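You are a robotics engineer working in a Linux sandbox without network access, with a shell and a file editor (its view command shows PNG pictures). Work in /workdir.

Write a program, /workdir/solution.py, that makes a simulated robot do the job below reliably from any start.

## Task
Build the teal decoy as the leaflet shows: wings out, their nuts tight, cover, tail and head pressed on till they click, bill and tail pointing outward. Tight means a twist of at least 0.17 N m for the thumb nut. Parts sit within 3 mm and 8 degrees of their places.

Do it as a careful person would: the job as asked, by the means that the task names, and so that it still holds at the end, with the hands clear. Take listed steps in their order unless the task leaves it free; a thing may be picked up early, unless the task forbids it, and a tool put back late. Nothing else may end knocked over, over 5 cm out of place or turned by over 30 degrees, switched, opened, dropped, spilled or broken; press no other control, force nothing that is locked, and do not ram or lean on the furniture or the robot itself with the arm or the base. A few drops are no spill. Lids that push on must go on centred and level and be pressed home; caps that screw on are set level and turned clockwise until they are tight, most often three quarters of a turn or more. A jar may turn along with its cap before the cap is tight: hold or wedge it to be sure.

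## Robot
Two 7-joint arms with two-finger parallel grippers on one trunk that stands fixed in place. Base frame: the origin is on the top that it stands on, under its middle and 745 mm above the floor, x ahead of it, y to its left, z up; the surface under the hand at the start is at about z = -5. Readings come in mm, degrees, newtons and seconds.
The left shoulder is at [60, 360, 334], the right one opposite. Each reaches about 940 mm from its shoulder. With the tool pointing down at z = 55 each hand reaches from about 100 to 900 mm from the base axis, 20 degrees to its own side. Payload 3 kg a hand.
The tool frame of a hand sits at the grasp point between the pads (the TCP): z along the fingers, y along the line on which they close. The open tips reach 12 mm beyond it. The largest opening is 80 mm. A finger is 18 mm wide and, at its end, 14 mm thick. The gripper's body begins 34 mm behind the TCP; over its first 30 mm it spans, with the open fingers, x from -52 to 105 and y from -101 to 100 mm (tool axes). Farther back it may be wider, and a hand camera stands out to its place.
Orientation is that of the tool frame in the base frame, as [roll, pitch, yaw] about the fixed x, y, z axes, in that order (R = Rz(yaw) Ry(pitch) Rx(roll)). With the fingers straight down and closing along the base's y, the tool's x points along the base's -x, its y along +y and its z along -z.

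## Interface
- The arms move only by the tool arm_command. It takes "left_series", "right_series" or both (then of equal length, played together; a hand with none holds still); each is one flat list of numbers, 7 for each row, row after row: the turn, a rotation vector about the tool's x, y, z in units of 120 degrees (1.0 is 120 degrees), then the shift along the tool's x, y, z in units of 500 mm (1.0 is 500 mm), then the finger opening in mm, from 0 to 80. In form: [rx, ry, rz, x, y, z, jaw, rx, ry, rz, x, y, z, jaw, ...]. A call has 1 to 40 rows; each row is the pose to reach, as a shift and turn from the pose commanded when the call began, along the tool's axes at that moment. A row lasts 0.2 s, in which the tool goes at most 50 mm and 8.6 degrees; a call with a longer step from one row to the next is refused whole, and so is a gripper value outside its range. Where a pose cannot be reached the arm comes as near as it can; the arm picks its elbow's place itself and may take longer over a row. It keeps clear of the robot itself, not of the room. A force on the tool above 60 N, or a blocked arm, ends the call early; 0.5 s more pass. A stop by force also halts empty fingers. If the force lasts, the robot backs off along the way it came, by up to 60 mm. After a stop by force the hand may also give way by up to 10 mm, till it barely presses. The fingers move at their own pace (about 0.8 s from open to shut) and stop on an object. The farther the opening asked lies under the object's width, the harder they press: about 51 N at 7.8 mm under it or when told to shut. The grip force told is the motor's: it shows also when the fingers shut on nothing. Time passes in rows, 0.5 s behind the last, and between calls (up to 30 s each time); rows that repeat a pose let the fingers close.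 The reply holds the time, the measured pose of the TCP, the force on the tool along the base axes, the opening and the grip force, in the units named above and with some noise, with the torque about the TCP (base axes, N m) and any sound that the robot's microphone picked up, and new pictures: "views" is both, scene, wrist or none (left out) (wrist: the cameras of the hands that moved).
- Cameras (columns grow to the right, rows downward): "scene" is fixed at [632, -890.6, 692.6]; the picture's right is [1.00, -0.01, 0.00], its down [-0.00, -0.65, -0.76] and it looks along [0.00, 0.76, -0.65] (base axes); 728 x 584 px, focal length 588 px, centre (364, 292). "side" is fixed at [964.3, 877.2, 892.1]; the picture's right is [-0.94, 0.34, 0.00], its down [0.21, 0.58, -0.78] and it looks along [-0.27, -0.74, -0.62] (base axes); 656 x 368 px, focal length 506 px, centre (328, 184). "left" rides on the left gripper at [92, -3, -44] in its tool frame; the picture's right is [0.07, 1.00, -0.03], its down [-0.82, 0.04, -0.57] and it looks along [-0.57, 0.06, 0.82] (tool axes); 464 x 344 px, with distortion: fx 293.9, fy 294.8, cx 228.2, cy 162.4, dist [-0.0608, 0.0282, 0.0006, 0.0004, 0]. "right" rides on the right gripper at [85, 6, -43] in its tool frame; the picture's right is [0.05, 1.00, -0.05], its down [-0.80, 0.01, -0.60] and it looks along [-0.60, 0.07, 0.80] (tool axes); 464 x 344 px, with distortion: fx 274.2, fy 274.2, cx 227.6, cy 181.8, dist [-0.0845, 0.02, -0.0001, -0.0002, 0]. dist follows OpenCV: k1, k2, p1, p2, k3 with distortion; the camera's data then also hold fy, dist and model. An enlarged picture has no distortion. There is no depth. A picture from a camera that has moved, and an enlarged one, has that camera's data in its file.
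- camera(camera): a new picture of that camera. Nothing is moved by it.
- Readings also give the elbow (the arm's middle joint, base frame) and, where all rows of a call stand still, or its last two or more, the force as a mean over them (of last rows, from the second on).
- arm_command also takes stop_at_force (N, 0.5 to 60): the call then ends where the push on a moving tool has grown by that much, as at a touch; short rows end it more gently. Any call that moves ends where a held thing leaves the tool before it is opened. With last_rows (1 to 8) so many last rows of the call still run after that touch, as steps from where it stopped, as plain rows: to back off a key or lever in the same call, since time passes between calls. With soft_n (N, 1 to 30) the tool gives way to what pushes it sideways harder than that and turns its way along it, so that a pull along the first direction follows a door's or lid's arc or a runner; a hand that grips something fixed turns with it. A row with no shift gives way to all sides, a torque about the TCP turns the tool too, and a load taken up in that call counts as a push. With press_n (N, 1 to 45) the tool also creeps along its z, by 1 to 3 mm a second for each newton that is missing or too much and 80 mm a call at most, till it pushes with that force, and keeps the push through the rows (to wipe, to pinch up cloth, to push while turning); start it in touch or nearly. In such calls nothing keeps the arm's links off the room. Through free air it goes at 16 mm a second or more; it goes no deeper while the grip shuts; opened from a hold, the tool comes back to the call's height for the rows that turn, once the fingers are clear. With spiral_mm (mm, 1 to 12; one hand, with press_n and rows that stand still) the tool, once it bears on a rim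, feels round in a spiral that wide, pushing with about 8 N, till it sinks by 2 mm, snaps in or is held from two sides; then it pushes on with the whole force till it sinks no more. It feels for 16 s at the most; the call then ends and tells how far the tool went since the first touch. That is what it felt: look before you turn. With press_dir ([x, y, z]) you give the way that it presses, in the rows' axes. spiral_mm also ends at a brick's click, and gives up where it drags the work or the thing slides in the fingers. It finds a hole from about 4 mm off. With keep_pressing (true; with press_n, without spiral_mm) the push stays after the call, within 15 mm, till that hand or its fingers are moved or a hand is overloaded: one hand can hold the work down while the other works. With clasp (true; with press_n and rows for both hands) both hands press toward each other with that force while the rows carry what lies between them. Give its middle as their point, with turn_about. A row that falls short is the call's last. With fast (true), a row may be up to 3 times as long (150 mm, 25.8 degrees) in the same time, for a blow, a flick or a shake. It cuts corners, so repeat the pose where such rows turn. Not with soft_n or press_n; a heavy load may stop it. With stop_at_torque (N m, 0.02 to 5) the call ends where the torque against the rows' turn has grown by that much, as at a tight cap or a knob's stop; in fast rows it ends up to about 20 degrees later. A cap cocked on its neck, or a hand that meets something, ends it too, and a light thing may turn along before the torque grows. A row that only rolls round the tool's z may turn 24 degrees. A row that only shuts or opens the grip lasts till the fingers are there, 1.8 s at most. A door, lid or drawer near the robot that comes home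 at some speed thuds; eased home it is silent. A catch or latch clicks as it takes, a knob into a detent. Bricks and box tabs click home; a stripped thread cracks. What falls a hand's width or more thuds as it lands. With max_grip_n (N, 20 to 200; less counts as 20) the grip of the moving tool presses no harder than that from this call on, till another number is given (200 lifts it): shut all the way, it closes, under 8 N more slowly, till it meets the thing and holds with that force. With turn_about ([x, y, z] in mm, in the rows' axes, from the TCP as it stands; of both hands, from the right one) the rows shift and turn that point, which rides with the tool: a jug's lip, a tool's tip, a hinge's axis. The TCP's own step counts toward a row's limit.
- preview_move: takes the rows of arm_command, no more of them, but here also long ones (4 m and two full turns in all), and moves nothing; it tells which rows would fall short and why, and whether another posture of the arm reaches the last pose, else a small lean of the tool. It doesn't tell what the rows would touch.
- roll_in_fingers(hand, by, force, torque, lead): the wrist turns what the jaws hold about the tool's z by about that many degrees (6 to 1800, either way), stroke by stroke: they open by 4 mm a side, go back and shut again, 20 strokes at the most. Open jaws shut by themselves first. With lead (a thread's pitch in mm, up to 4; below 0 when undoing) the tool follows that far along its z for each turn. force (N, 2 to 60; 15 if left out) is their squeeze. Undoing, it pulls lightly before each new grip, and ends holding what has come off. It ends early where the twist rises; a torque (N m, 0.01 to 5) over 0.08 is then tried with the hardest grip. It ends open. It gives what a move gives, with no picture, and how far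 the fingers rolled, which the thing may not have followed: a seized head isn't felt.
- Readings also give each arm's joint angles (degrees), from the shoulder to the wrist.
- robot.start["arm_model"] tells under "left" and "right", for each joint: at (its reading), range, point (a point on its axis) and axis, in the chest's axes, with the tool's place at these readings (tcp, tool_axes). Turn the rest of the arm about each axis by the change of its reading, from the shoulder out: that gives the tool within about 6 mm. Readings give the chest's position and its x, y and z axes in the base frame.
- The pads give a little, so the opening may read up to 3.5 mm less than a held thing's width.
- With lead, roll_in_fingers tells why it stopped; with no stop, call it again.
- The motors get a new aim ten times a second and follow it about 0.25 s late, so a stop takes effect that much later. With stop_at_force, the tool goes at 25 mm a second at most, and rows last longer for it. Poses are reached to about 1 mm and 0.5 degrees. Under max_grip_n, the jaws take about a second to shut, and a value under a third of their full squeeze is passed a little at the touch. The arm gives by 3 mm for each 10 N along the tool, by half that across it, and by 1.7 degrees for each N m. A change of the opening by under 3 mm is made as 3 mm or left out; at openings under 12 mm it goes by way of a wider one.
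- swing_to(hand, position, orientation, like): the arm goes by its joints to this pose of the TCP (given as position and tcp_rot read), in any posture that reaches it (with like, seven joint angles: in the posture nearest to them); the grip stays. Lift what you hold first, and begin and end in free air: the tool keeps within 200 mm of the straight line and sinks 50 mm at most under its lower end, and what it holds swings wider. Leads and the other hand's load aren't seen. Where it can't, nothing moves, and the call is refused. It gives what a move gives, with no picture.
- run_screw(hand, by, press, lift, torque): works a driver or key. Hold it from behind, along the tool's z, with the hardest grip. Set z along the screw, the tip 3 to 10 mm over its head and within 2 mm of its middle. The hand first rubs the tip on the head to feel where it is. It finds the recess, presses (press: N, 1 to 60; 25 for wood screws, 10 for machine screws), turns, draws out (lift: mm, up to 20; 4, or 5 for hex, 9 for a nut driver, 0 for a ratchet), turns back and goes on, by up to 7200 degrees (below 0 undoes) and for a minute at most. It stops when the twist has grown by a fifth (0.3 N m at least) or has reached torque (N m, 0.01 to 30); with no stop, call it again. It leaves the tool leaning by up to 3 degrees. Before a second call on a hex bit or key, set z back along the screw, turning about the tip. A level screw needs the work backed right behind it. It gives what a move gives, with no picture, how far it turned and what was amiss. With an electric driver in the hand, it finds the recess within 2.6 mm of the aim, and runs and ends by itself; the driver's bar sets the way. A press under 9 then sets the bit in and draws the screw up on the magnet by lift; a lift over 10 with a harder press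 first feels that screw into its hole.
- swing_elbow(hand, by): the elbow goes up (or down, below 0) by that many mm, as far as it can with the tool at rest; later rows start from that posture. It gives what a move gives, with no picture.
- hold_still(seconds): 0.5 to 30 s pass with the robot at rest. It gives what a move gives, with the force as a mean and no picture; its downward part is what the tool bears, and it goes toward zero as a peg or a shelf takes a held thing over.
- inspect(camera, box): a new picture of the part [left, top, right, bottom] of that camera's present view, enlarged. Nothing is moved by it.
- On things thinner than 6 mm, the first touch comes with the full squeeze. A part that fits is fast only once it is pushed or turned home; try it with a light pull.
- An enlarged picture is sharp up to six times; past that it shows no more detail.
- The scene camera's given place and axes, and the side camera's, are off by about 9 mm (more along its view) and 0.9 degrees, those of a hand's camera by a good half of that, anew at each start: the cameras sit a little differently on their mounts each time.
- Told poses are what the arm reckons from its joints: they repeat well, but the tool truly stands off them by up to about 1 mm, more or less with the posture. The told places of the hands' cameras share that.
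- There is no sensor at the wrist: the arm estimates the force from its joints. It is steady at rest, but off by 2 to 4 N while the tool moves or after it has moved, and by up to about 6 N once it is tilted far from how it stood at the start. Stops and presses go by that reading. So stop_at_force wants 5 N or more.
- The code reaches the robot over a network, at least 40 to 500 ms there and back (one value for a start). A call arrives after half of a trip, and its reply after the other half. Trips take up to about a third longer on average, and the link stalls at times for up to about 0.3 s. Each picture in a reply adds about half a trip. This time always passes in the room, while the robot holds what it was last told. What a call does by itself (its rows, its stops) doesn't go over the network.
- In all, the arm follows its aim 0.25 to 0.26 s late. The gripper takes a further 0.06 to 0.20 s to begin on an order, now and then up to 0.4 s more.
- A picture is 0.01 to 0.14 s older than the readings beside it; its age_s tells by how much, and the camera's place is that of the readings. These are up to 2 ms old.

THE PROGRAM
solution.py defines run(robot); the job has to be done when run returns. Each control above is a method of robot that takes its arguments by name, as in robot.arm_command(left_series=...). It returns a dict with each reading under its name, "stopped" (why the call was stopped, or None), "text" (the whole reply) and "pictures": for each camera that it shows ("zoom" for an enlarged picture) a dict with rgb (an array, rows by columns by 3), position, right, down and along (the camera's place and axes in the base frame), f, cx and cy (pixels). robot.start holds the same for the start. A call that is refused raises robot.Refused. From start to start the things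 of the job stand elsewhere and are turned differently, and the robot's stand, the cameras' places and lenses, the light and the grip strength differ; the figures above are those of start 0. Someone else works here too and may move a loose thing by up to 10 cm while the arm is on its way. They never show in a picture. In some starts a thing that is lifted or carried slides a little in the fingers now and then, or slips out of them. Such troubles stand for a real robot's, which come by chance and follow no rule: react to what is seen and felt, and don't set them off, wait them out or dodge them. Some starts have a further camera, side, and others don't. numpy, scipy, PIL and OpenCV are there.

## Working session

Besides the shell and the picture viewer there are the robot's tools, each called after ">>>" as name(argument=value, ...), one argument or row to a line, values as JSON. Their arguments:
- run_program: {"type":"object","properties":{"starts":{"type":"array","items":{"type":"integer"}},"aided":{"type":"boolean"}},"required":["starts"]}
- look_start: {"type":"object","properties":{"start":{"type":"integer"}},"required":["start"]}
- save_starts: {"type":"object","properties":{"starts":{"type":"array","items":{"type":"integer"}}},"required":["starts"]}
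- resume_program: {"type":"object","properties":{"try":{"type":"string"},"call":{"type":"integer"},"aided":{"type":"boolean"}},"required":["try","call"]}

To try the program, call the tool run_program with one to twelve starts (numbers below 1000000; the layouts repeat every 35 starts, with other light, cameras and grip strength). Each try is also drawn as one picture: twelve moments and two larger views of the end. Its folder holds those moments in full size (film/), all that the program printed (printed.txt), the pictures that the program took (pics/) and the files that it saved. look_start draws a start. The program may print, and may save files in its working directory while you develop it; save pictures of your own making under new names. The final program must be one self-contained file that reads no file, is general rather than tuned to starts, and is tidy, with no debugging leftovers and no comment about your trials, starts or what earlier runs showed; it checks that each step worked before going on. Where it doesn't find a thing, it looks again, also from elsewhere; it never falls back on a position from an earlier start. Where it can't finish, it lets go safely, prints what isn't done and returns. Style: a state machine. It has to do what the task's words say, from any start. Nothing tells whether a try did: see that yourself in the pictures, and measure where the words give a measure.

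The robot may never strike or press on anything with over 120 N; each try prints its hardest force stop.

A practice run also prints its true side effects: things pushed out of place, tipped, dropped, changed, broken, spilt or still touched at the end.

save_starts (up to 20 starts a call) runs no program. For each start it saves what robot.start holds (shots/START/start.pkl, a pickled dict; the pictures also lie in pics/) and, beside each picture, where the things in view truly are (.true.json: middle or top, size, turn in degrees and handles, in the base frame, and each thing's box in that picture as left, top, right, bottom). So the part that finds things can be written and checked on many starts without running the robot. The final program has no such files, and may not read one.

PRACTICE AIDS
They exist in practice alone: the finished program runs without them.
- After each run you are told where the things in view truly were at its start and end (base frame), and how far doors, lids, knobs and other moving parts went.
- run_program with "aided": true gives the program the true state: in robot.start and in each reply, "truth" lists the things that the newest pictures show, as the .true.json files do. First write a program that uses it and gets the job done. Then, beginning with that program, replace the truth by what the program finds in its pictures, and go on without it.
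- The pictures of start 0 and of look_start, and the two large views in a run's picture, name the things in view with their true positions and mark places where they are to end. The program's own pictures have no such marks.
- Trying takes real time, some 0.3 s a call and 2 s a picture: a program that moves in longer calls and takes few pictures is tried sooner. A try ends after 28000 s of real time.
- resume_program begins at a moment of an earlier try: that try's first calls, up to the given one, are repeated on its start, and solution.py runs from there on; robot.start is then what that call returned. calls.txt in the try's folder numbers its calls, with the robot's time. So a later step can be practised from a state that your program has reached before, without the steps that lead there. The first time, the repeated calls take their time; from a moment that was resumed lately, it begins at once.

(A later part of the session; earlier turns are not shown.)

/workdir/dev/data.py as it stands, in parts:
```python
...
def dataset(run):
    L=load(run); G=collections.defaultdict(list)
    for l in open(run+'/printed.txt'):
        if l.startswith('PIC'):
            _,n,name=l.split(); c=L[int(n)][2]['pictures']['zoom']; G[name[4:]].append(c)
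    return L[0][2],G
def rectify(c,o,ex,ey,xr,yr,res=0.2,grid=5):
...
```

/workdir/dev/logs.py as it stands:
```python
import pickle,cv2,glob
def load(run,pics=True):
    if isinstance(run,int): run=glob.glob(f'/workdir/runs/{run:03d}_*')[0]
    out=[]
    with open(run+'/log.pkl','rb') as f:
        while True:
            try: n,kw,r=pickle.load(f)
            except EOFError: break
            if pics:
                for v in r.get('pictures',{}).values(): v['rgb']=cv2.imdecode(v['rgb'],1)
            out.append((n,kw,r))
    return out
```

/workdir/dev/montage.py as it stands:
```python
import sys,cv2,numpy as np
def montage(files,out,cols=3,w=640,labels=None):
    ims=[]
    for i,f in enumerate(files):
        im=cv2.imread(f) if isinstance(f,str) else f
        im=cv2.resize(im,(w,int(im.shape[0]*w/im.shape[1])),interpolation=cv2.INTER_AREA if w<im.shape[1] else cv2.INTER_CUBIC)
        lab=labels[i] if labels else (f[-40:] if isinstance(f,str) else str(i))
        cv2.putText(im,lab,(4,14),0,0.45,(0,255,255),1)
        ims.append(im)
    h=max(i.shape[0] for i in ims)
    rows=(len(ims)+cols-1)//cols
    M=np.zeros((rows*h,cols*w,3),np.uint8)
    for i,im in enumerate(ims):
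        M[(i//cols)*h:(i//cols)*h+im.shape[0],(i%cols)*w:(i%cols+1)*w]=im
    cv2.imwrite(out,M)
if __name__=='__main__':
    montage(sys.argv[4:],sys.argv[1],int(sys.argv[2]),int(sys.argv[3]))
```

View /workdir/tmp/m1.png

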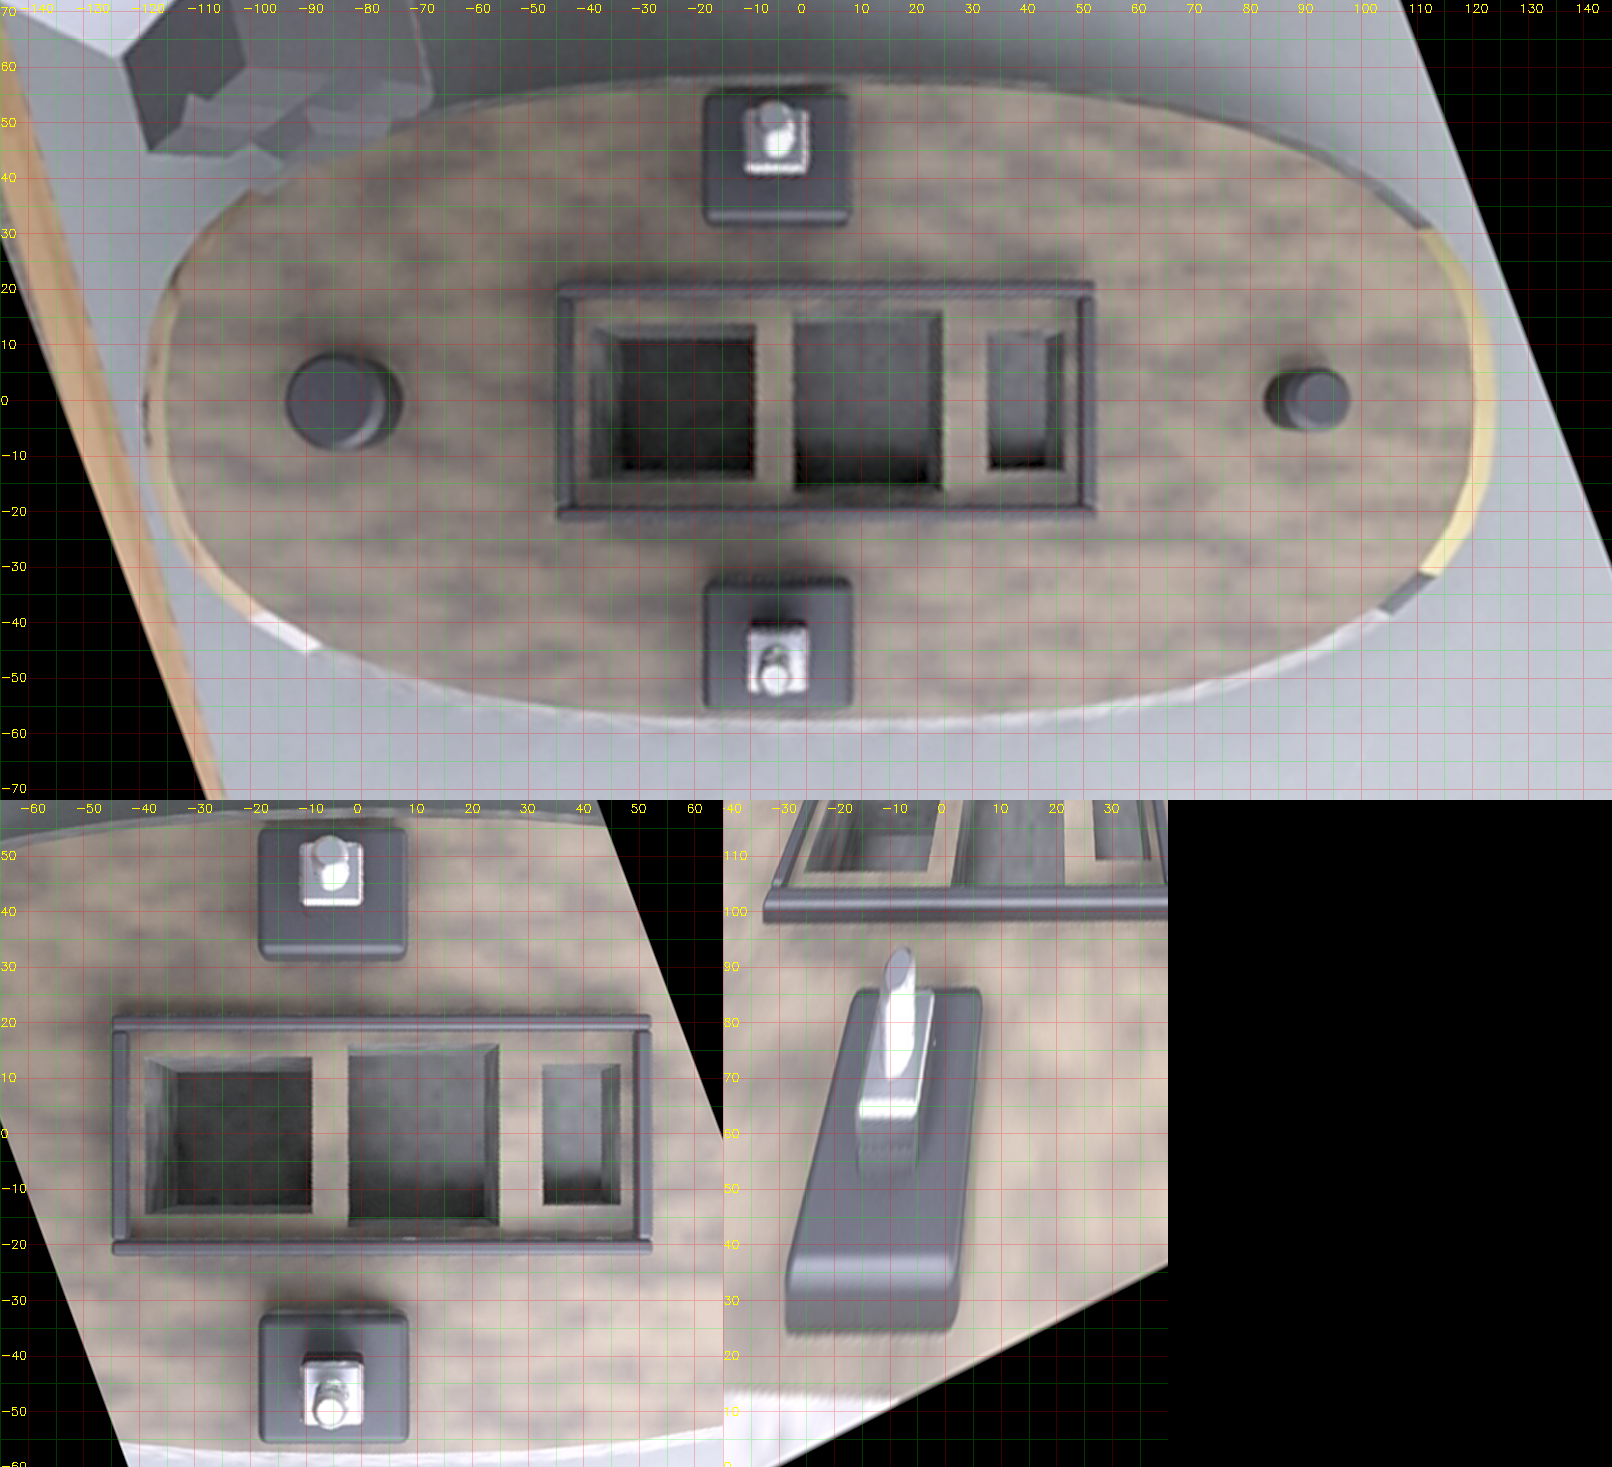

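```bash
cd /workdir && mkdir -p src && cat > src/a_geom.py <<'E'
"""Builds the teal decoy: electronics, cover, wings, thumb nuts, tail and head, in the leaflet's order.

Every part is found by fitting its shape to the edges in the hand cameras' pictures.  A state machine
takes each part through locate, pick, (turn over), align, seat and check.  Lengths are in mm, angles in
degrees unless said otherwise, and poses are 4 x 4 matrices in the base frame.
"""
import itertools

import cv2
import numpy as np
from scipy.spatial.transform import Rotation

HANDS = ('left', 'right')
SIDE = {'left': 1, 'right': -1}
OTHER = {'left': 'right', 'right': 'left'}
X, Y, Z = np.eye(3)


# ---------------------------------------------------------------- poses

def unit(v):
    v = np.asarray(v, float)
    return v / np.maximum(np.linalg.norm(v, axis=-1, keepdims=True), 1e-12)


def frame(position=(0, 0, 0), axes=None):
    T = np.eye(4)
    T[:3, 3] = position
    if axes is not None:
        T[:3, :3] = axes
    return T


def shift(x=0.0, y=0.0, z=0.0):
    return frame((x, y, z))


def spin(radians):
    return cv2.Rodrigues(np.asarray(radians, float))[0]


def turn(axis, degrees):
    return frame(axes=spin(np.radians(degrees) * np.asarray(axis)))


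def invert(T):
    return frame(-T[:3, :3].T @ T[:3, 3], T[:3, :3].T)


def carry(T, points):
    return np.asarray(points, float) @ T[:3, :3].T + T[:3, 3]


def rotvec(R):
    return Rotation.from_matrix(R[:3, :3]).as_rotvec()


def nudge(T, twist):
    """Shifts a pose and turns it (radians) about its own origin, both along the base axes."""
    return frame(T[:3, 3] + twist[:3], spin(twist[3:]) @ T[:3, :3])


def twist_between(A, B):
    return np.r_[B[:3, 3] - A[:3, 3], rotvec(B[:3, :3] @ A[:3, :3].T)]


def gap(A, B):
    """Distance and angle between two poses."""
    twist = twist_between(A, B)
    return np.linalg.norm(twist[:3]), np.degrees(np.linalg.norm(twist[3:]))


def heading(v):
    return np.degrees(np.arctan2(v[1], v[0]))


def lean(v):
    """Angle of a unit vector from straight up."""
    return np.degrees(np.arccos(np.clip(v[2], -1, 1)))


def wrap(degrees, period=360):
    return (degrees + period / 2) % period - period / 2


def spread(xy, z, tilt, yaw):
    """Standard deviations of a twist."""
    return np.r_[xy, xy, z, np.radians([tilt, tilt, yaw])]


# ---------------------------------------------------------------- shapes

SOFT = 0.1   # weight of a rounded edge, whose place in a picture depends on the light


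class Solid:
    """A convex solid lofted through rings that run counter-clockwise, seen from the last one."""

    def __init__(self, rings, tint=None, soft_rings=(), soft_ribs=(), weight=1.0):
        self.rings, self.tint, self.weight = np.asarray(rings, float), tint, weight
        self.soft = list(soft_rings), list(soft_ribs)
        V = self.rings
        W = np.roll(V, -1, 1)
        side = unit(np.cross(W[1:] - V[:-1], V[1:] - W[:-1]))
        cap = np.broadcast_to(unit(np.cross(V, W).sum((0, 1))), V[:1].shape)
        faces = np.concatenate([-cap, side, cap])
        hoops = np.stack([V, W, faces[:-1], faces[1:]], 2)
        ribs = np.stack([V[:-1], V[1:], np.roll(side, 1, 1), side], 2)
        creases = [((e[:, :, 2] * e[:, :, 3]).sum(-1) < 0.8).astype(float) for e in (hoops, ribs)]
        creases[0][self.soft[0]] = SOFT
        creases[1][:, self.soft[1]] = SOFT
        self.edges = np.concatenate([hoops.reshape(-1, 4, 3), ribs.reshape(-1, 4, 3)])
        self.creases = np.concatenate([c.ravel() for c in creases])
        self.normals = np.vstack([side.reshape(-1, 3), -cap[0, :1], cap[0, :1]])
        corners = V.reshape(-1, 3)
        self.offsets = (corners @ self.normals.T).max(0)
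        self.middle = (corners.min(0) + corners.max(0)) / 2
        self.radius = np.linalg.norm(corners - self.middle, axis=1).max()

    def moved(self, T):
        return Solid(carry(T, self.rings), self.tint, *self.soft, self.weight)

    def hides(self, points, eye, margin=-0.12):
        """Which of the points lie in or behind the solid, grown by the margin."""
        rays = unit(eye - points)
        hidden = np.zeros(len(points), bool)
        near = np.linalg.norm(np.cross(self.middle - points, rays), axis=1) < self.radius + 2 * abs(margin)
        room = self.offsets + margin - points[near] @ self.normals.T
        rate = rays[near] @ self.normals.T + 1e-12
        steps = room / rate
        hidden[near] = np.where(rate < 0, steps, 0).max(1) < np.where(rate > 0, steps, 1e9).min(1)
        return hidden

    def skin(self, spacing):
        """Points spread over the surface."""
        V = self.rings
        ends = [np.broadcast_to(V[k].mean(0), V[:1].shape) for k in (0, -1)]
        V = np.concatenate([ends[0], V, ends[1]])
        for _ in range(2):
            V = np.concatenate([V, V[:, :1]], 1) if _ == 0 else V
            counts = np.ceil(np.linalg.norm(np.diff(V, axis=0), axis=2).max(1) / (0.6 * spacing))
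            V = np.concatenate([np.linspace(a, b, int(n) + 1) for a, b, n in zip(V, V[1:], counts)])
            V = V.transpose(1, 0, 2)
        points = V.reshape(-1, 3)
        points = points[np.argsort(-np.linalg.norm(points - self.middle, axis=1))]
        return points[np.unique(np.floor(points / spacing), axis=0, return_index=True)[1]]


class Mark:
    """A printed line or the lip of a hole, seen from the side that its normal points to."""

    def __init__(self, points, normal, closed=True, weight=1.0, tint=None):
        self.points, self.normal = np.asarray(points, float), unit(normal)
        self.closed, self.weight, self.tint = closed, weight, tint
        a, b = self.points, np.roll(self.points, -1, 0)
        n = np.broadcast_to(self.normal, a.shape)
        self.edges = np.stack([a, b, n, n], 1)[:None if closed else -1]
        self.creases = np.ones(len(self.edges))

    def moved(self, T):
        return Mark(carry(T, self.points), self.normal @ T[:3, :3].T, self.closed, self.weight, self.tint)


class Shape:
    """A thing made of solids and marks."""

    def __init__(self, pieces):
        self.pieces = pieces
        self.solids = [p for p in pieces if isinstance(p, Solid)]
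        self.edges = np.concatenate([p.edges for p in pieces])
        self.creases = np.concatenate([p.creases for p in pieces])
        self.weights = np.concatenate([np.full(len(p.edges), p.weight) for p in pieces])
        self.corners = np.concatenate([s.rings.reshape(-1, 3) for s in self.solids])
        self.low, self.high = self.corners.min(0), self.corners.max(0)
        self.middle = (self.low + self.high) / 2
        self.radius = np.linalg.norm(self.corners - self.middle, axis=1).max()
        self.skins = {}

    def scaled(self, factor):
        return Shape([p.moved(np.diag([factor, factor, factor, 1])) for p in self.pieces])

    def skin(self, spacing=4.0):
        if spacing not in self.skins:
            self.skins[spacing] = np.concatenate([s.skin(spacing) for s in self.solids])
        return self.skins[spacing]

    def hides(self, points, eye, margin=-0.12):
        return np.any([s.hides(points, eye, margin) for s in self.solids], axis=0)

    def outline(self, eye, count):
        """Samples of the edges seen from the eye: edge numbers, fractions along them and weights."""
        a, b, n0, n1 = self.edges.transpose(1, 0, 2)
        sight = unit(eye - (a + b) / 2)
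        f0, f1 = (n0 * sight).sum(1), (n1 * sight).sum(1)
        weights = self.weights * np.where(f0 * f1 < 0, 1, self.creases * (np.minimum(f0, f1) > 0.12))
        lengths = np.linalg.norm(np.cross(b - a, sight), axis=1) * weights ** 0.25
        ends = np.cumsum(lengths)
        along = (np.arange(count) + 0.5) / count * ends[-1]
        index = np.searchsorted(ends, along)
        fraction = 1 - (ends[index] - along) / lengths[index]
        seen = ~self.hides(self.on_edges(index, fraction), eye)
        return index[seen], fraction[seen], weights[index[seen]]

    def on_edges(self, index, fraction):
        a, b = self.edges[index, 0], self.edges[index, 1]
        return a + fraction[:, None] * (b - a)


def circle(radius, z=0.0, sides=32):
    a = np.arange(sides) * 2 * np.pi / sides
    return np.c_[radius * np.cos(a), radius * np.sin(a), np.full(sides, z)]


def rectangle(x0, x1, y0, y1, z=0.0):
    return np.array([[x0, y0, z], [x1, y0, z], [x1, y1, z], [x0, y1, z]], float)


def block(x0, x1, y0, y1, z0, z1, tint=None, weight=1.0):
    return Solid([rectangle(x0, x1, y0, y1, z) for z in (z0, z1)], tint, weight=weight)


def lathe(profile, tint=None, sides=32, weight=1.0):
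    return Solid([circle(r, z, sides) for r, z in profile], tint, weight=weight)


def ellipsoid(radii, tint=None, weight=1.0):
    rings = np.array([circle(np.cos(a), np.sin(a), 28) for a in np.radians(np.linspace(-84, 84, 15))])
    solid = Solid(rings * radii, tint, weight=weight)
    return solid


def rounded_box(dx, dy, z0, z1, r, tint=None, flat_foot=False, weight=1.0):
    a = np.radians(np.arange(4)[:, None] * 90 + np.linspace(0, 90, 5)).ravel()
    hubs = np.repeat([[1, 1], [-1, 1], [-1, -1], [1, -1]], 5, 0) * [dx / 2 - r, dy / 2 - r]
    arc = np.radians([0, 22.5, 45, 67.5, 88])
    foot = [(r, z0)] if flat_foot else [(r * np.cos(e), z0 + r - r * np.sin(e)) for e in arc[::-1]]
    profile = foot + [(r * np.cos(e), z1 - r + r * np.sin(e)) for e in arc]
    rings = [np.c_[hubs + w * np.c_[np.cos(a), np.sin(a)], np.full(20, z)] for w, z in profile]
    return Solid(rings, tint, [-3] if flat_foot else [2, -3], [2, 7, 12, 17], weight)
E
cat > src/c_vision.py <<'E'


# ---------------------------------------------------------------- fitting shapes to pictures

class View:
    """An enlarged (so undistorted) picture; mount corrects the pose that its camera reports."""

    def __init__(self, picture, mount, blockers=()):
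        self.rgb, self.mount, self.blockers = picture['rgb'], mount, list(blockers)
        self.told = camera_pose(picture)
        self.f, self.centre = picture['f'], np.array([picture['cx'], picture['cy']]) - 0.5
        self.size = np.array(self.rgb.shape[1::-1])
        self.smooth = cv2.GaussianBlur(self.rgb.astype(np.float32), (0, 0), 0.9)
        self.slopes = [cv2.Sobel(self.smooth, cv2.CV_32F, 1 - k, k, scale=0.125) for k in (0, 1)]

    @property
    def pose(self):
        return self.told @ self.mount

    def project(self, points):
        local = carry(invert(self.pose), points)
        return self.f * local[..., :2] / np.maximum(local[..., 2:], 1) + self.centre

    def holds(self, pixels, border=3):
        return ((pixels > border) & (pixels < self.size - 1 - border)).all(-1)

    def shows(self, points, blockers=()):
        seen = self.holds(self.project(points))
        for shape, T in self.blockers + list(blockers):
            back = invert(T)
            seen &= ~shape.hides(carry(back, points), carry(back, self.pose[:3, 3]), 0.8)
        return seen


def camera_pose(picture):
    axes = np.array([picture['right'], picture['down'], picture['along']]).T
    return frame(picture['position'], Rotation.from_matrix(axes).as_matrix())


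def read(image, pixels):
    where = np.ascontiguousarray(pixels, np.float32)
    return cv2.remap(image, where, None, cv2.INTER_LINEAR, borderMode=cv2.BORDER_REPLICATE)


class Match:
    """For samples of a shape's outline, the picture's edges that run alike within reach (mm)."""

    def __init__(self, shape, T, view, reach, blockers=(), count=260):
        self.view = view
        camera = view.pose
        index, fraction, weights = shape.outline(carry(invert(T), camera[:3, 3]), count)
        points = carry(T, shape.on_edges(index, fraction))
        seen = view.shows(points, blockers)
        self.share = seen.mean() if len(seen) else 0.0
        self.index, self.fraction, self.weights = index[seen], fraction[seen], weights[seen]
        self.points = points = points[seen]
        if len(points) == 0:
            return
        self.pixels = view.project(points)
        tangent = unit(view.project(carry(T, shape.on_edges(self.index, self.fraction + 0.01))) - self.pixels)
        self.across = across = tangent @ [[0, 1], [-1, 0]]
        local = carry(invert(camera), points)
        self.pixel = np.median(local[:, 2]) / view.f
        self.normals = np.c_[across, -(across * local[:, :2]).sum(1) / local[:, 2]] @ camera[:3, :3].T
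        half = int(np.ceil(reach / self.pixel)) + 3
        steps = np.arange(-half, half + 1)
        where = self.pixels[:, None] + steps[:, None] * across[:, None]
        gx, gy = (sum(read(g, where + t * tangent[:, None]) for t in (-2, 0, 2)) / 3 for g in view.slopes)
        nx, ny = across[:, 0, None, None], across[:, 1, None, None]
        steep, stray = ((gx * nx + gy * ny) ** 2).sum(-1), ((gy * nx - gx * ny) ** 2).sum(-1)
        slope = np.sqrt(steep)
        before, here, after = slope[:, :-2], slope[:, 1:-1], slope[:, 2:]
        floor = 1.6 + 0.012 * read(view.smooth, where).mean(-1)
        strength = (steep / (steep + floor ** 2) * (0.7 + 0.3 * slope / (slope + 8))
                    * (steep / (steep + stray + 1e-6)) ** 6 * view.holds(where, 1))[:, 1:-1]
        strength = strength * ((here >= before) & (here > after))
        place = steps[1:-1] + 0.5 * (after - before) / np.maximum(2 * here - before - after, 1e-6)
        best = np.argsort(-strength, axis=1)[:, :min(6, half)]
        self.strengths = np.take_along_axis(strength, best, 1)
        self.offsets = np.clip(np.take_along_axis(place, best, 1), -half, half) * local[:, 2:] / view.f

    def slope_of(self, origin):
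        """How the samples move across their edges with a twist about the origin."""
        return np.c_[self.normals, np.cross(self.points - origin, self.normals)]

    def support(self, moved=0.0, within=0.3):
        width = np.hypot(within, self.pixel) * np.where(self.weights < 0.5, 2, 1)
        miss = (self.offsets - np.reshape(moved, (-1, 1))) / width[:, None]
        return (self.strengths * np.exp(-0.5 * miss ** 2)).max(1)


def agree(matches, J, sigma, drift, reach, search):
    """The step of the unknowns that lays most samples on edges, given their spread and drift so far."""
    columns = min(m.offsets.shape[1] for m in matches)
    offsets = np.vstack([m.offsets[:, :columns] for m in matches])
    strengths = np.vstack([m.strengths[:, :columns] for m in matches])
    weights = np.concatenate([m.weights for m in matches])
    pixel = np.concatenate([np.full(len(m.points), m.pixel) for m in matches])

    def settle(step, widths):
        for width in widths:
            width = np.hypot(width, 0.7 * pixel)
            miss = offsets - (J @ step)[:, None]
            odds = strengths ** 2 * np.exp(-0.5 * (miss / width[:, None]) ** 2)
            total = odds.sum(1)
            trust = weights * odds.max(1) / (odds.max(1) + 0.15) / (3 * width ** 2)
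            goal = (odds * offsets).sum(1) / (total + 1e-9)
            step = np.linalg.solve(J.T * trust @ J + np.diag(sigma ** -2.0),
                                   J.T @ (trust * goal) - drift / sigma ** 2)
        merit = (np.sqrt(weights) * odds.max(1)).sum() - (((step + drift) / sigma) ** 2).sum()
        return merit, step

    widths = reach * np.array([0.5, 0.35, 0.25, 0.18, 0.12, 0.08, 0.08])
    results = [settle(np.zeros(len(sigma)), widths), settle(np.zeros(len(sigma)), widths[3:])]
    if search:
        scatter = np.linalg.inv(J.T @ J / len(J) / (0.3 * reach) ** 2 + np.diag(sigma ** -2.0))
        trials = np.random.default_rng(0).standard_normal((1500, len(sigma))) @ np.linalg.cholesky(scatter).T
        grid = np.linspace(-1.5 * reach, 1.5 * reach, 49)
        table = (strengths[:, None] * np.exp(-0.5 * ((offsets[:, None] - grid[:, None]) / (0.12 * reach)) ** 2)).max(2)
        cells = np.clip(np.rint(trials @ J.T / (grid[1] - grid[0])).astype(int) + 24, 0, 48)
        merits = table[np.arange(len(J)), cells] @ np.sqrt(weights)
        results += [settle(trials[k], widths[3:]) for k in np.argsort(-merits)[:6]]
    return max(results, key=lambda r: r[0])[1]


ARM_ERROR = spread(0.35, 0.35, 0.06, 0.06)


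def fit(shape, guess, views, sigma, reach=6.0, blockers=(), slack=1.0, mount_sigma=None, count=260):
    """Lays a shape on the pictures' edges; gives its pose, the share of its outline found, and its scale.

    Each picture may be off by the arm's error (times slack).  With mount_sigma the cameras' mounts are
    corrected in place and the shape's scale is found too.
    """
    centre = frame(shape.middle)
    start = guess @ centre
    T, scale, sized = start, 1.0, shape
    mounts = list({id(v.mount): v.mount for v in views}.values()) if mount_sigma is not None else []
    stations = list({tuple(np.round(v.told[:3, 3] / 4)) for v in views})
    slack = slack if len(stations) > 1 else 1e-3
    reaches = [reach, max(reach / 2, 2.0), 2.0, 1.5] if reach > 2 else [reach, 1.5]
    for k, reach in enumerate(reaches):
        pose = T @ frame(-sized.middle)
        matches = [Match(sized, pose, v, reach + slack, blockers, count) for v in views]
        matches = [m for m in matches if len(m.points) > 8]
        if not matches:
            return guess, 0.0, 1.0
        blocks = []
        for m in matches:
            camera = m.view.pose
            of_camera = -m.slope_of(camera[:3, 3])
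            of_mount = np.c_[of_camera[:, :3] @ camera[:3, :3], of_camera[:, 3:] @ camera[:3, :3]]
            station = tuple(np.round(m.view.told[:3, 3] / 4))
            blocks.append(np.hstack([m.slope_of(T[:3, 3]), (m.normals * (m.points - T[:3, 3])).sum(1)[:, None]]
                                    + [of_mount * (m.view.mount is mount) for mount in mounts]
                                    + [of_camera * (station == s) for s in stations]))
        sigmas = np.r_[sigma, 0.03 if mounts else 1e-6, np.ravel([mount_sigma] * len(mounts)),
                       np.tile(slack * ARM_ERROR, len(stations))]
        drift = np.r_[twist_between(start, T), scale - 1, np.ravel([twist_between(np.eye(4), m) for m in mounts]),
                      np.zeros(6 * len(stations))]
        step = agree(matches, np.vstack(blocks), sigmas, drift, reach, search=reach > 2)
        T = nudge(T, step[:6])
        for j, mount in enumerate(mounts):
            mount[:] = mount @ nudge(np.eye(4), step[7 + 6 * j:13 + 6 * j])
        if mounts:
            scale *= 1 + step[6]
            sized = shape.scaled(scale)
    found = np.concatenate([m.support(J @ step) for m, J in zip(matches, blocks)])
    weights = np.sqrt(np.concatenate([m.weights for m in matches]))
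    return T @ frame(-sized.middle), found @ weights / (weights.sum() + 3), scale
E
cat > dev/dims.py <<'E'
exec(open('/workdir/src/a_geom.py').read()); exec(open('/workdir/src/c_vision.py').read())
from data import *
from montage import montage
import pickle,os,types
np.set_printoptions(precision=2,suppress=True,linewidth=200)
def draw(view,items,up=2):
    im=cv2.resize((255*(view.rgb[...,::-1]/255.)**0.7).astype(np.uint8),None,fx=up,fy=up,interpolation=cv2.INTER_CUBIC)
    for sh,T in items:
        m=Match(sh,T,view,1.5,count=500)
        if not len(m.points): continue
        s=m.support(0,0.6)
        for p,k in zip(m.pixels,s): cv2.circle(im,tuple(np.rint(((p+.5)*up-.5)*8).astype(int)),8,(0,int(255*k),int(255*(1-k))),-1,cv2.LINE_AA,3)
    return im
def refine(build,d,free,obs,iters=6,sig=1.5,calib=False,reach0=4):
    """obs: list of dict(T, views, scale, sigma); fits the dims in free"""
    d=dict(d); d0=dict(d)
    for it in range(iters):
        reach=max(1.2,reach0*0.7**it)
        base=build(types.SimpleNamespace(**d)); var=[build(types.SimpleNamespace(**dict(d,**{k:d[k]+.02}))) for k in free]
        rows=[];ms=[];sigs=[sig]*len(free);drift=[d[k]-d0[k] for k in free];cols={}
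        def col(key,s,dr=None):
            if key not in cols: cols[key]=len(sigs); sigs.extend(s); drift.extend([0]*len(s) if dr is None else dr)
            return cols[key]
        for i,o in enumerate(obs):
            sh=base.scaled(o['scale']); T=o['T']
            for v in o['views']:
                m=Match(sh,T,v,reach+.7,count=420)
                if len(m.points)<8: continue
                P=base.on_edges(m.index,m.fraction); B={}
                if free: B[0]=np.array([((s.on_edges(m.index,m.fraction)-P)@T[:3,:3].T*m.normals).sum(1)/.02*o['scale'] for s in var]).T
                B[col(('T',i),o['sigma'])]=m.slope_of(T[:3,3])
                C=v.pose; oc=-m.slope_of(C[:3,3])
                B[col(('s',i,tuple(np.round(v.told[:3,3]/4))),ARM_ERROR)]=oc
                if calib:
                    B[col(('m',id(v.mount)),spread(5,5,.6,.6),twist_between(np.eye(4),v.mount))]=np.c_[oc[:,:3]@C[:3,:3],oc[:,3:]@C[:3,:3]]
                    B[col(('k',i),[0.02 if i else 1e-6])]=(m.normals*(m.points-T[:3,3])).sum(1)[:,None]
                rows.append(B); ms.append(m)
        J=np.zeros((sum(len(m.points) for m in ms),len(sigs)));r=0
        for B,m in zip(rows,ms):
            for c,b in B.items(): J[r:r+len(b),c:c+b.shape[1]]=b
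            r+=len(m.points)
        st=agree(ms,J,np.array(sigs),np.array(drift),reach,False)
        for k,s in zip(free,st): d[k]+=s
        done=set()
        for i,o in enumerate(obs):
            c=cols[('T',i)]; o['T']=nudge(o['T'],st[c:c+6])
            if calib:
                o['scale']*=1+st[cols[('k',i)]]
                for v in o['views']:
                    if id(v.mount) not in done:
                        done.add(id(v.mount)); c=cols[('m',id(v.mount))]; v.mount[:]=v.mount@nudge(np.eye(4),st[c:c+6])
        mv=J@st; r=0; sup=[]
        for m in ms: sup.append(m.support(mv[r:r+len(m.points)],0.05)); r+=len(m.points)
    S=np.array([st[c:c+6] for k,c in cols.items() if k[0]=='s'])
    print('support %.3f'%np.concatenate(sup).mean(),'station sd',S[:,:3].std(0),np.degrees(S[:,3:].std(0)))
    print({k:round(float(v),2) for k,v in d.items()})
    return d
E
cat > dev/fit_body.py <<'E'
from dims import *
def oval(a,b,z,n,x=0):
    t=np.arange(48)*2*np.pi/48; c,s=np.cos(t),np.sin(t)
    return np.c_[x+a*np.sign(c)*abs(c)**(2/n),b*np.sign(s)*abs(s)**(2/n),np.full(48,z)]
def body(d):
    n=d.n/10
    P=[Solid([oval(135*k/100,65.5*k/100,z,n,d.hx) for k,z in ((d.k0,-60),(d.k1,-48),(100,d.zm),(d.k2,-15),(d.k3,0))],soft_rings=[-1],weight=.1)]
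    for x0,x1,w in ((d.b0,d.b1,d.bw),(d.m0,d.m1,d.mw),(d.r0,d.r1,d.rw)): P.append(Mark(rectangle(x0,x1,-w,w),Z))
    for s in (1,-1):
        P.append(rounded_box(2*d.rx,d.rt,0,d.rh,.8,flat_foot=True).moved(shift(0,s*(d.ry-d.rt/2))))
        P.append(rounded_box(d.rt,2*d.ry,0,d.rh,.8,flat_foot=True).moved(shift(s*(d.rx-d.rt/2))))
        T=shift(d.px,s*d.py)
        P+=[q.moved(T) for q in (rounded_box(d.pbx,d.pby,0,d.pbh,d.pbr,flat_foot=True),rounded_box(d.sq,d.sq,d.pbh,d.sqh,.8,flat_foot=True,weight=.3),lathe([(d.st,d.sqh),(d.st,d.sth-1.2),(d.st-1,d.sth)],weight=.3))]
    P.append(lathe([(d.hr,0),(d.hr,d.hc),(d.hr2,d.hh)]).moved(shift(d.hpx)))
    P.append(lathe([(d.tr,0),(d.tr,d.tc),(d.tr2,d.th)]).moved(shift(d.tpx)))
    return Shape(P)
d=dict(n=24.5,hx=-1.3,k0=85,k1=97,zm=-33,k2=97,k3=90,b0=-43,b1=-12.6,bw=14.4,m0=-5.9,m1=21.8,mw=16.8,r0=29.6,r1=44,rw=13,rx=49.2,ry=21.7,rt=2.6,rh=4,px=-9,py=43.5,pbx=26,pby=24,pbh=6,pbr=1.5,sq=10.5,sqh=18,st=3,sth=34,hr=8.3,hc=10,hr2=6.8,hh=12,hpx=-86.5,tr=5.7,tc=10,tr2=4.4,th=12,tpx=86.5)
if __name__=='__main__':
    obs=[];M={}
    for s in (6,12,7):
        S,G=dataset(f'runs/010_start{s}'); b=S['truth'][0]; M[s]={h:np.eye(4) for h in HANDS}
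        V=[View(c,M[s][h]) for h in HANDS for c in G[h+'_body']]
        T=shift(*b['centre'][:2],b['foot_top_z'][0]+61)@turn(Z,b['yaw'])
        T,sc,k=fit(body(types.SimpleNamespace(**d)),T,V,spread(2,3,.01,1),reach=10,mount_sigma=spread(5,5,.6,.6))
        print(s,T[:3,3],heading(T[:3,0]),sc,k,b); obs.append(dict(T=T,views=V,scale=k if s!=6 else 1,sigma=spread(2,3,.001,1)))
    d=refine(body,d,list(d),obs,iters=9,calib=True,sig=2,reach0=5)
    for s,o in zip((6,12,7),obs): print(o['T'][:3,3],heading(o['T'][:3,0]),o['scale'],[twist_between(np.eye(4),m)*[1,1,1,57,57,57] for m in M[s].values()])
    pickle.dump({s:(M[s],o['scale']) for s,o in zip((6,12,7),obs)},open('tmp/cal.pkl','wb'))
    o=obs[0]; sh=body(types.SimpleNamespace(**d)); montage([draw(o['views'][i],[(sh,o['T'])]) for i in (4,5,14,15)],'tmp/m1.png',2,900)
E
time python3 dev/fit_body.py
```

```text
6 [586.55  40.83  61.81] 160.1792649229813 0.5927993289063793 0.9978452341727159 {'name': 'teal decoy body', 'centre': [588.0, 41.0, 46.0], 'size': [270.0, 131.0, 97.0], 'yaw': 160.0, 'tilt': 0, 'foot_top_z': [-3.0, 94.0]}
12 [590.    81.49  65.55] 95.90311769712952 0.6417557460318709 1.0174245135826285 {'name': 'teal decoy body', 'centre': [590.0, 81.0, 49.0], 'size': [275.0, 134.0, 98.0], 'yaw': 96.0, 'tilt': 0, 'foot_top_z': [0.0, 98.0]}
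7 [601.95 -18.87  58.74] 19.341791126668838 0.6299787138688501 0.9972246921910557 {'name': 'teal decoy body', 'centre': [602.0, -20.0, 44.0], 'size': [269.0, 131.0, 96.0], 'yaw': 19.0, 'tilt': 0, 'foot_top_z': [-5.0, 92.0]}
support 0.629 station sd [0.19 0.19 0.17] [0.02 0.02 0.02]
{'n': 24.99, 'hx': -1.03, 'k0': 87.49, 'k1': 96.85, 'zm': -33.62, 'k2': 97.41, 'k3': 88.65, 'b0': -45.81, 'b1': -12.61, 'bw': 14.21, 'm0': -6.12, 'm1': 21.45, 'mw': 19.22, 'r0': 29.36, 'r1': 45.81, 'rw': 12.76, 'rx': 48.66, 'ry': 21.17, 'rt': 1.86, 'rh': 3.14, 'px': -8.63, 'py': 43.17, 'pbx': 26.86, 'pby': 22.99, 'pbh': 7.84, 'pbr': 2.29, 'sq': 10.04, 'sqh': 19.5, 'st': 2.73, 'sth': 32.58, 'hr': 8.5, 'hc': 10.0, 'hr2': 7.1, 'hh': 11.53, 'hpx': -85.38, 'tr': 5.58, 'tc': 9.99, 'tr2': 4.33, 'th': 11.53, 'tpx': 85.37}
[586.57  41.01  61.73] 160.17207820789486 0.9999999988251808 [array([-0.7 ,  2.6 , -5.07,  0.24, -0.23,  0.01]), array([-1.1 , -4.83, -5.71,  0.42,  0.15, -0.27])]
[590.08  81.63  65.42] 95.7478734311251 1.0345382832797239 [array([-1.58,  0.35, -0.39,  0.36, -0.03,  0.11]), array([ 1.88,  0.89,  5.49, -0.  ,  0.26, -0.3 ])]
[602.14 -18.81  59.23] 19.43107189605035 0.9940139190896274 [array([-0.29,  2.18,  2.09, -0.16,  0.05, -0.41]), array([-2.84, -1.58, -5.61, -0.22,  0.02,  0.28])]
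real	0m20.651s
user	0m28.811s
sys	0m1.645s
```

View /workdir/tmp/m1.png

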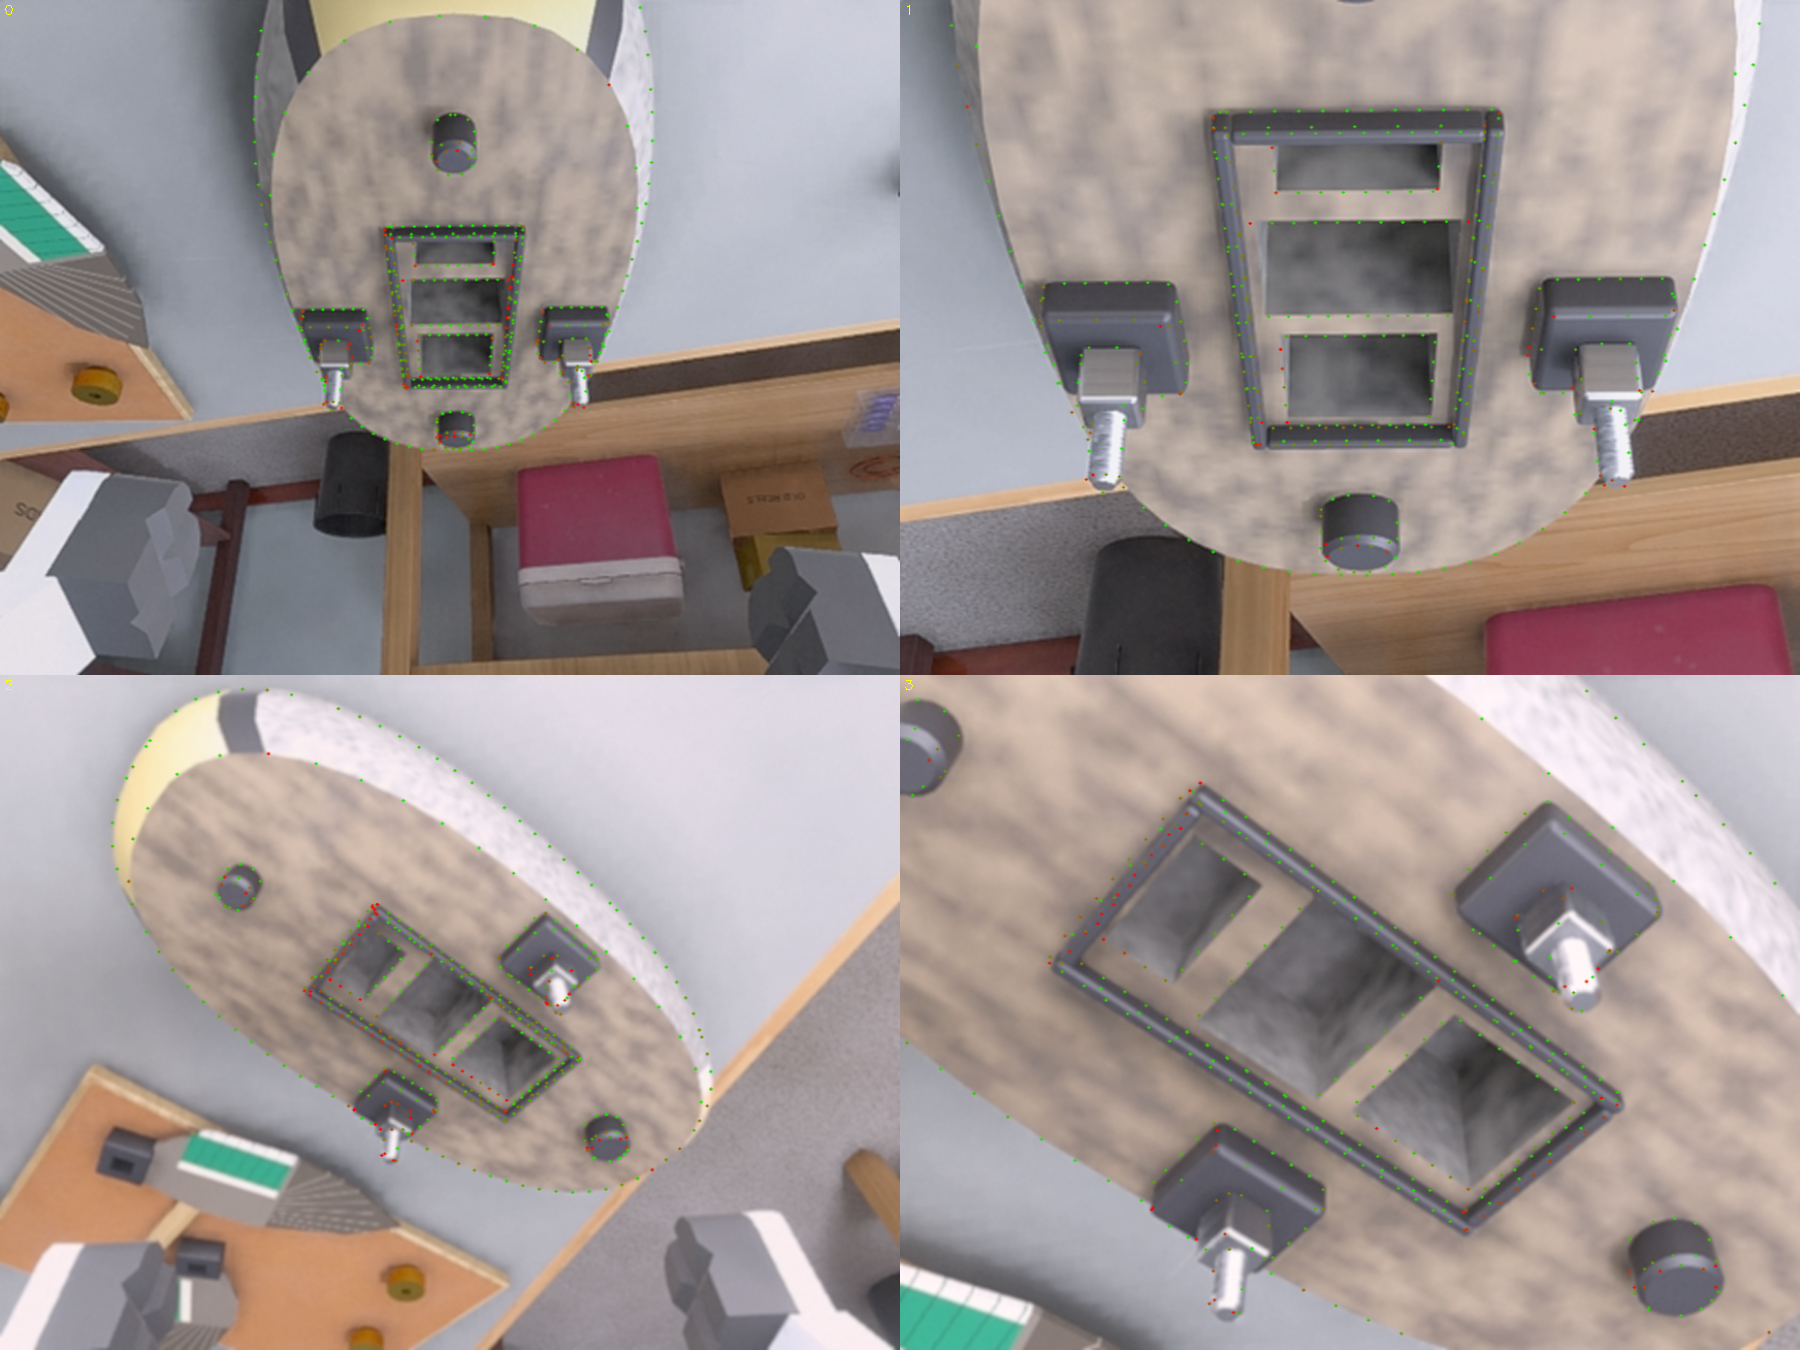

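```bash
cd /workdir && python3 - <<'E'
s=open('src/a_geom.py').read()
s=s.replace('''SOFT = 0.1   # weight of a rounded edge, whose place in a picture depends on the light
''','''SOFT = 0.1   # weight of a rounded edge, whose place in a picture depends on the light
# For each tint, the mix of red, green and blue that it has more of than what lies around it.
CONTRAST = {'black': (-1, 0, 0.65), 'ink': (-1, -1, -1), 'red': (0.7, -1, 0), 'blue': (-1, 0, 0.7),
            'green': (-1, 0.7, 0), 'label': (0, 1, 0)}
''')
s=s.replace('''        self.creases = np.concatenate([c.ravel() for c in creases])
''','''        self.creases = np.concatenate([c.ravel() for c in creases])
        self.outward = np.zeros((len(self.edges), 3))
''')
s=s.replace('''        self.creases = np.ones(len(self.edges))
''','''        self.creases = np.ones(len(self.edges))
        outward = np.cross(b - a, n)
        self.outward = (outward * np.sign((outward * (a - a.mean(0))).sum()))[:len(self.edges)] * closed
''')
s=s.replace('''        self.corners = np.concatenate([s.rings''','''        self.outward = np.concatenate([p.outward for p in pieces])
        self.contrast = np.concatenate([np.tile(CONTRAST.get(p.tint, (0, 0, 0)), (len(p.edges), 1)) for p in pieces])
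        self.corners = np.concatenate([s.rings''')
s=s.replace('''        return index[seen], fraction[seen], weights[index[seen]]''','''        outward = self.outward + (f0 * f1 < 0)[:, None] * (n0 * abs(f1)[:, None] + n1 * abs(f0)[:, None])
        return index[seen], fraction[seen], weights[index[seen]], outward[index[seen]]''')
s=s.replace("edge numbers, fractions along them and weights.","edge numbers, fractions along them, weights, ways out.")
open('src/a_geom.py','w').write(s)
s=open('src/c_vision.py').read()
s=s.replace("index, fraction, weights = shape.outline","index, fraction, weights, outward = shape.outline")
s=s.replace('''        steep, stray = ((gx * nx + gy * ny) ** 2).sum(-1), ((gy * nx - gx * ny) ** 2).sum(-1)
''','''        rise = gx * nx + gy * ny
        steep, stray = (rise ** 2).sum(-1), ((gy * nx - gx * ny) ** 2).sum(-1)
        inside = shape.contrast[self.index] * np.sign((outward[seen] * self.normals).sum(1))[:, None]
        fitting = np.where((rise * inside[:, None]).sum(-1) > 0, 0.3, 1)
''')
s=s.replace("** 6 * view.holds(where, 1))","** 6 * fitting * view.holds(where, 1))")
open('src/c_vision.py','w').write(s)
s=open('dev/fit_body.py').read()
s=s.replace("-w,w),Z))","-w,w),Z,tint='black'))").replace(".8,flat_foot=True).moved",".8,'black',flat_foot=True).moved").replace("d.pbr,flat","d.pbr,'black',flat").replace("d.hh)])","d.hh)],'black')").replace("d.th)])","d.th)],'black')")
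s=s.replace("(d.k0,-60),(d.k1,-48)","(d.k0,-64.5),(d.k1,-52)")
import re
s=re.sub(r"\nd=dict\(.*\)\n","\nd=dict(n=25,hx=-1.0,k0=87,k1=97,zm=-33.6,k2=97.4,k3=88.6,b0=-43,b1=-12.6,bw=14.3,m0=-6.1,m1=21.45,mw=16.6,r0=29.3,r1=43.3,rw=12.8,rx=48.8,ry=21.4,rt=2.4,rh=3.8,px=-8.6,py=43.2,pbx=26.9,pby=23,pbh=7.8,pbr=2,sq=10,sqh=19.5,st=2.8,sth=32.5,hr=8.5,hc=10,hr2=7.1,hh=11.5,hpx=-85.4,tr=5.6,tc=10,tr2=4.3,th=11.5,tpx=85.4)\n",s)
s=s.replace("[0]+61","[0]+64.5").replace("sig=2,reach0=5","sig=1,reach0=2").replace("b); obs","); obs")
open('dev/fit_body.py','w').write(s)
E
time python3 dev/fit_body.py
cat > dev/t2.py <<'E'
from dims import *
cal=pickle.load(open('tmp/cal.pkl','rb'))
def fixed(c,m):
    C=camera_pose(c)@m; return dict(c,position=C[:3,3],right=C[:3,0],down=C[:3,1],along=C[:3,2])
D={s:dataset(f'runs/010_start{s}') for s in (6,12,7)}
def get(s,name,k):
    S,G=D[s]; t=S['truth'][int(name.split('_')[-1])]
    return fixed(G[name][k],cal[s][0][name.split('_')[0]]),t,turn(Z,t['yaw'])[:3,:3]
if __name__=='__main__':
    c,t,R=get(6,'right_wing_5',3); o=np.array(t['centre']); o[2]+=1
    a=rectify(c,o,R[:,1],-R[:,0],(-90,90),(-40,40),0.16)
    c,t,R=get(6,'left_tail_9',3); o=np.array(t['centre']); o[2]=10+22
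    b=rectify(c,o,R[:,0],R[:,1],(-45,45),(-40,40),0.16)
    c,t,R=get(6,'left_head_10',3); o=np.array(t['centre'])
    e=rectify(c,o,R[:,0],R[:,1],(-50,50),(-40,40),0.16)
    ims=[cv2.resize(get(*k)[0]['rgb'][...,::-1],(333,250)) for k in ((7,'right_nut_7',0),(7,'right_nut_7',1),(12,'right_nut_8',3),(6,'left_tail_9',1),(12,'left_head_10',3),(6,'right_wing_5',1))]
    g=np.vstack([np.hstack(ims[:3]),np.hstack(ims[3:])])
    r1=np.hstack([a,b]); r2=np.hstack([e,g]); r2=np.pad(r2,((0,0),(0,r1.shape[1]-r2.shape[1]),(0,0)))
    cv2.imwrite('tmp/m1.png',np.vstack([r1,r2]))
E
python3 dev/t2.py
```

```text
6 [587.19  42.35  61.28] 159.98069798303044 0.31718617677437183 0.9833928356223517
12 [589.9   81.53  65.3 ] 95.74550178121868 0.43085319357384905 1.0274723278869076
7 [602.03 -18.86  58.59] 19.35800907951239 0.635392008069608 1.0018464033708492
support 0.490 station sd [0.17 0.22 0.19] [0.03 0.02 0.02]
{'n': 25.03, 'hx': -1.08, 'k0': 87.0, 'k1': 96.15, 'zm': -33.69, 'k2': 97.34, 'k3': 88.32, 'b0': -43.0, 'b1': -12.61, 'bw': 14.25, 'm0': -6.12, 'm1': 21.37, 'mw': 16.54, 'r0': 29.25, 'r1': 43.36, 'rw': 12.78, 'rx': 48.26, 'ry': 21.41, 'rt': 2.54, 'rh': 4.53, 'px': -8.61, 'py': 43.15, 'pbx': 26.94, 'pby': 23.21, 'pbh': 7.68, 'pbr': 2.58, 'sq': 10.04, 'sqh': 19.3, 'st': 2.73, 'sth': 32.3, 'hr': 8.51, 'hc': 9.81, 'hr2': 7.12, 'hh': 11.32, 'hpx': -85.27, 'tr': 5.63, 'tc': 9.85, 'tr2': 4.26, 'th': 11.18, 'tpx': 85.23}
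[587.26  42.59  61.02] 159.7493778784289 0.9999999977821394 [array([-0.46, -0.37, -0.47, -0.23, -0.21,  0.31]), array([-0.29, -5.72, -4.14,  0.34,  0.07, -0.01])]
[590.02  81.73  64.98] 95.6863709409399 1.032756323587684 [array([-1.61, -0.36,  1.05,  0.29, -0.01,  0.15]), array([ 1.62,  0.66,  6.25,  0.03,  0.3 , -0.25])]
[602.12 -18.84  58.93] 19.40295061524511 1.0001005464623154 [array([-0.54,  1.83,  1.45, -0.19,  0.11, -0.4 ]), array([-2.32, -1.83, -6.45, -0.21, -0.09,  0.28])]
real	0m22.366s
user	0m31.961s
sys	0m1.563s
```

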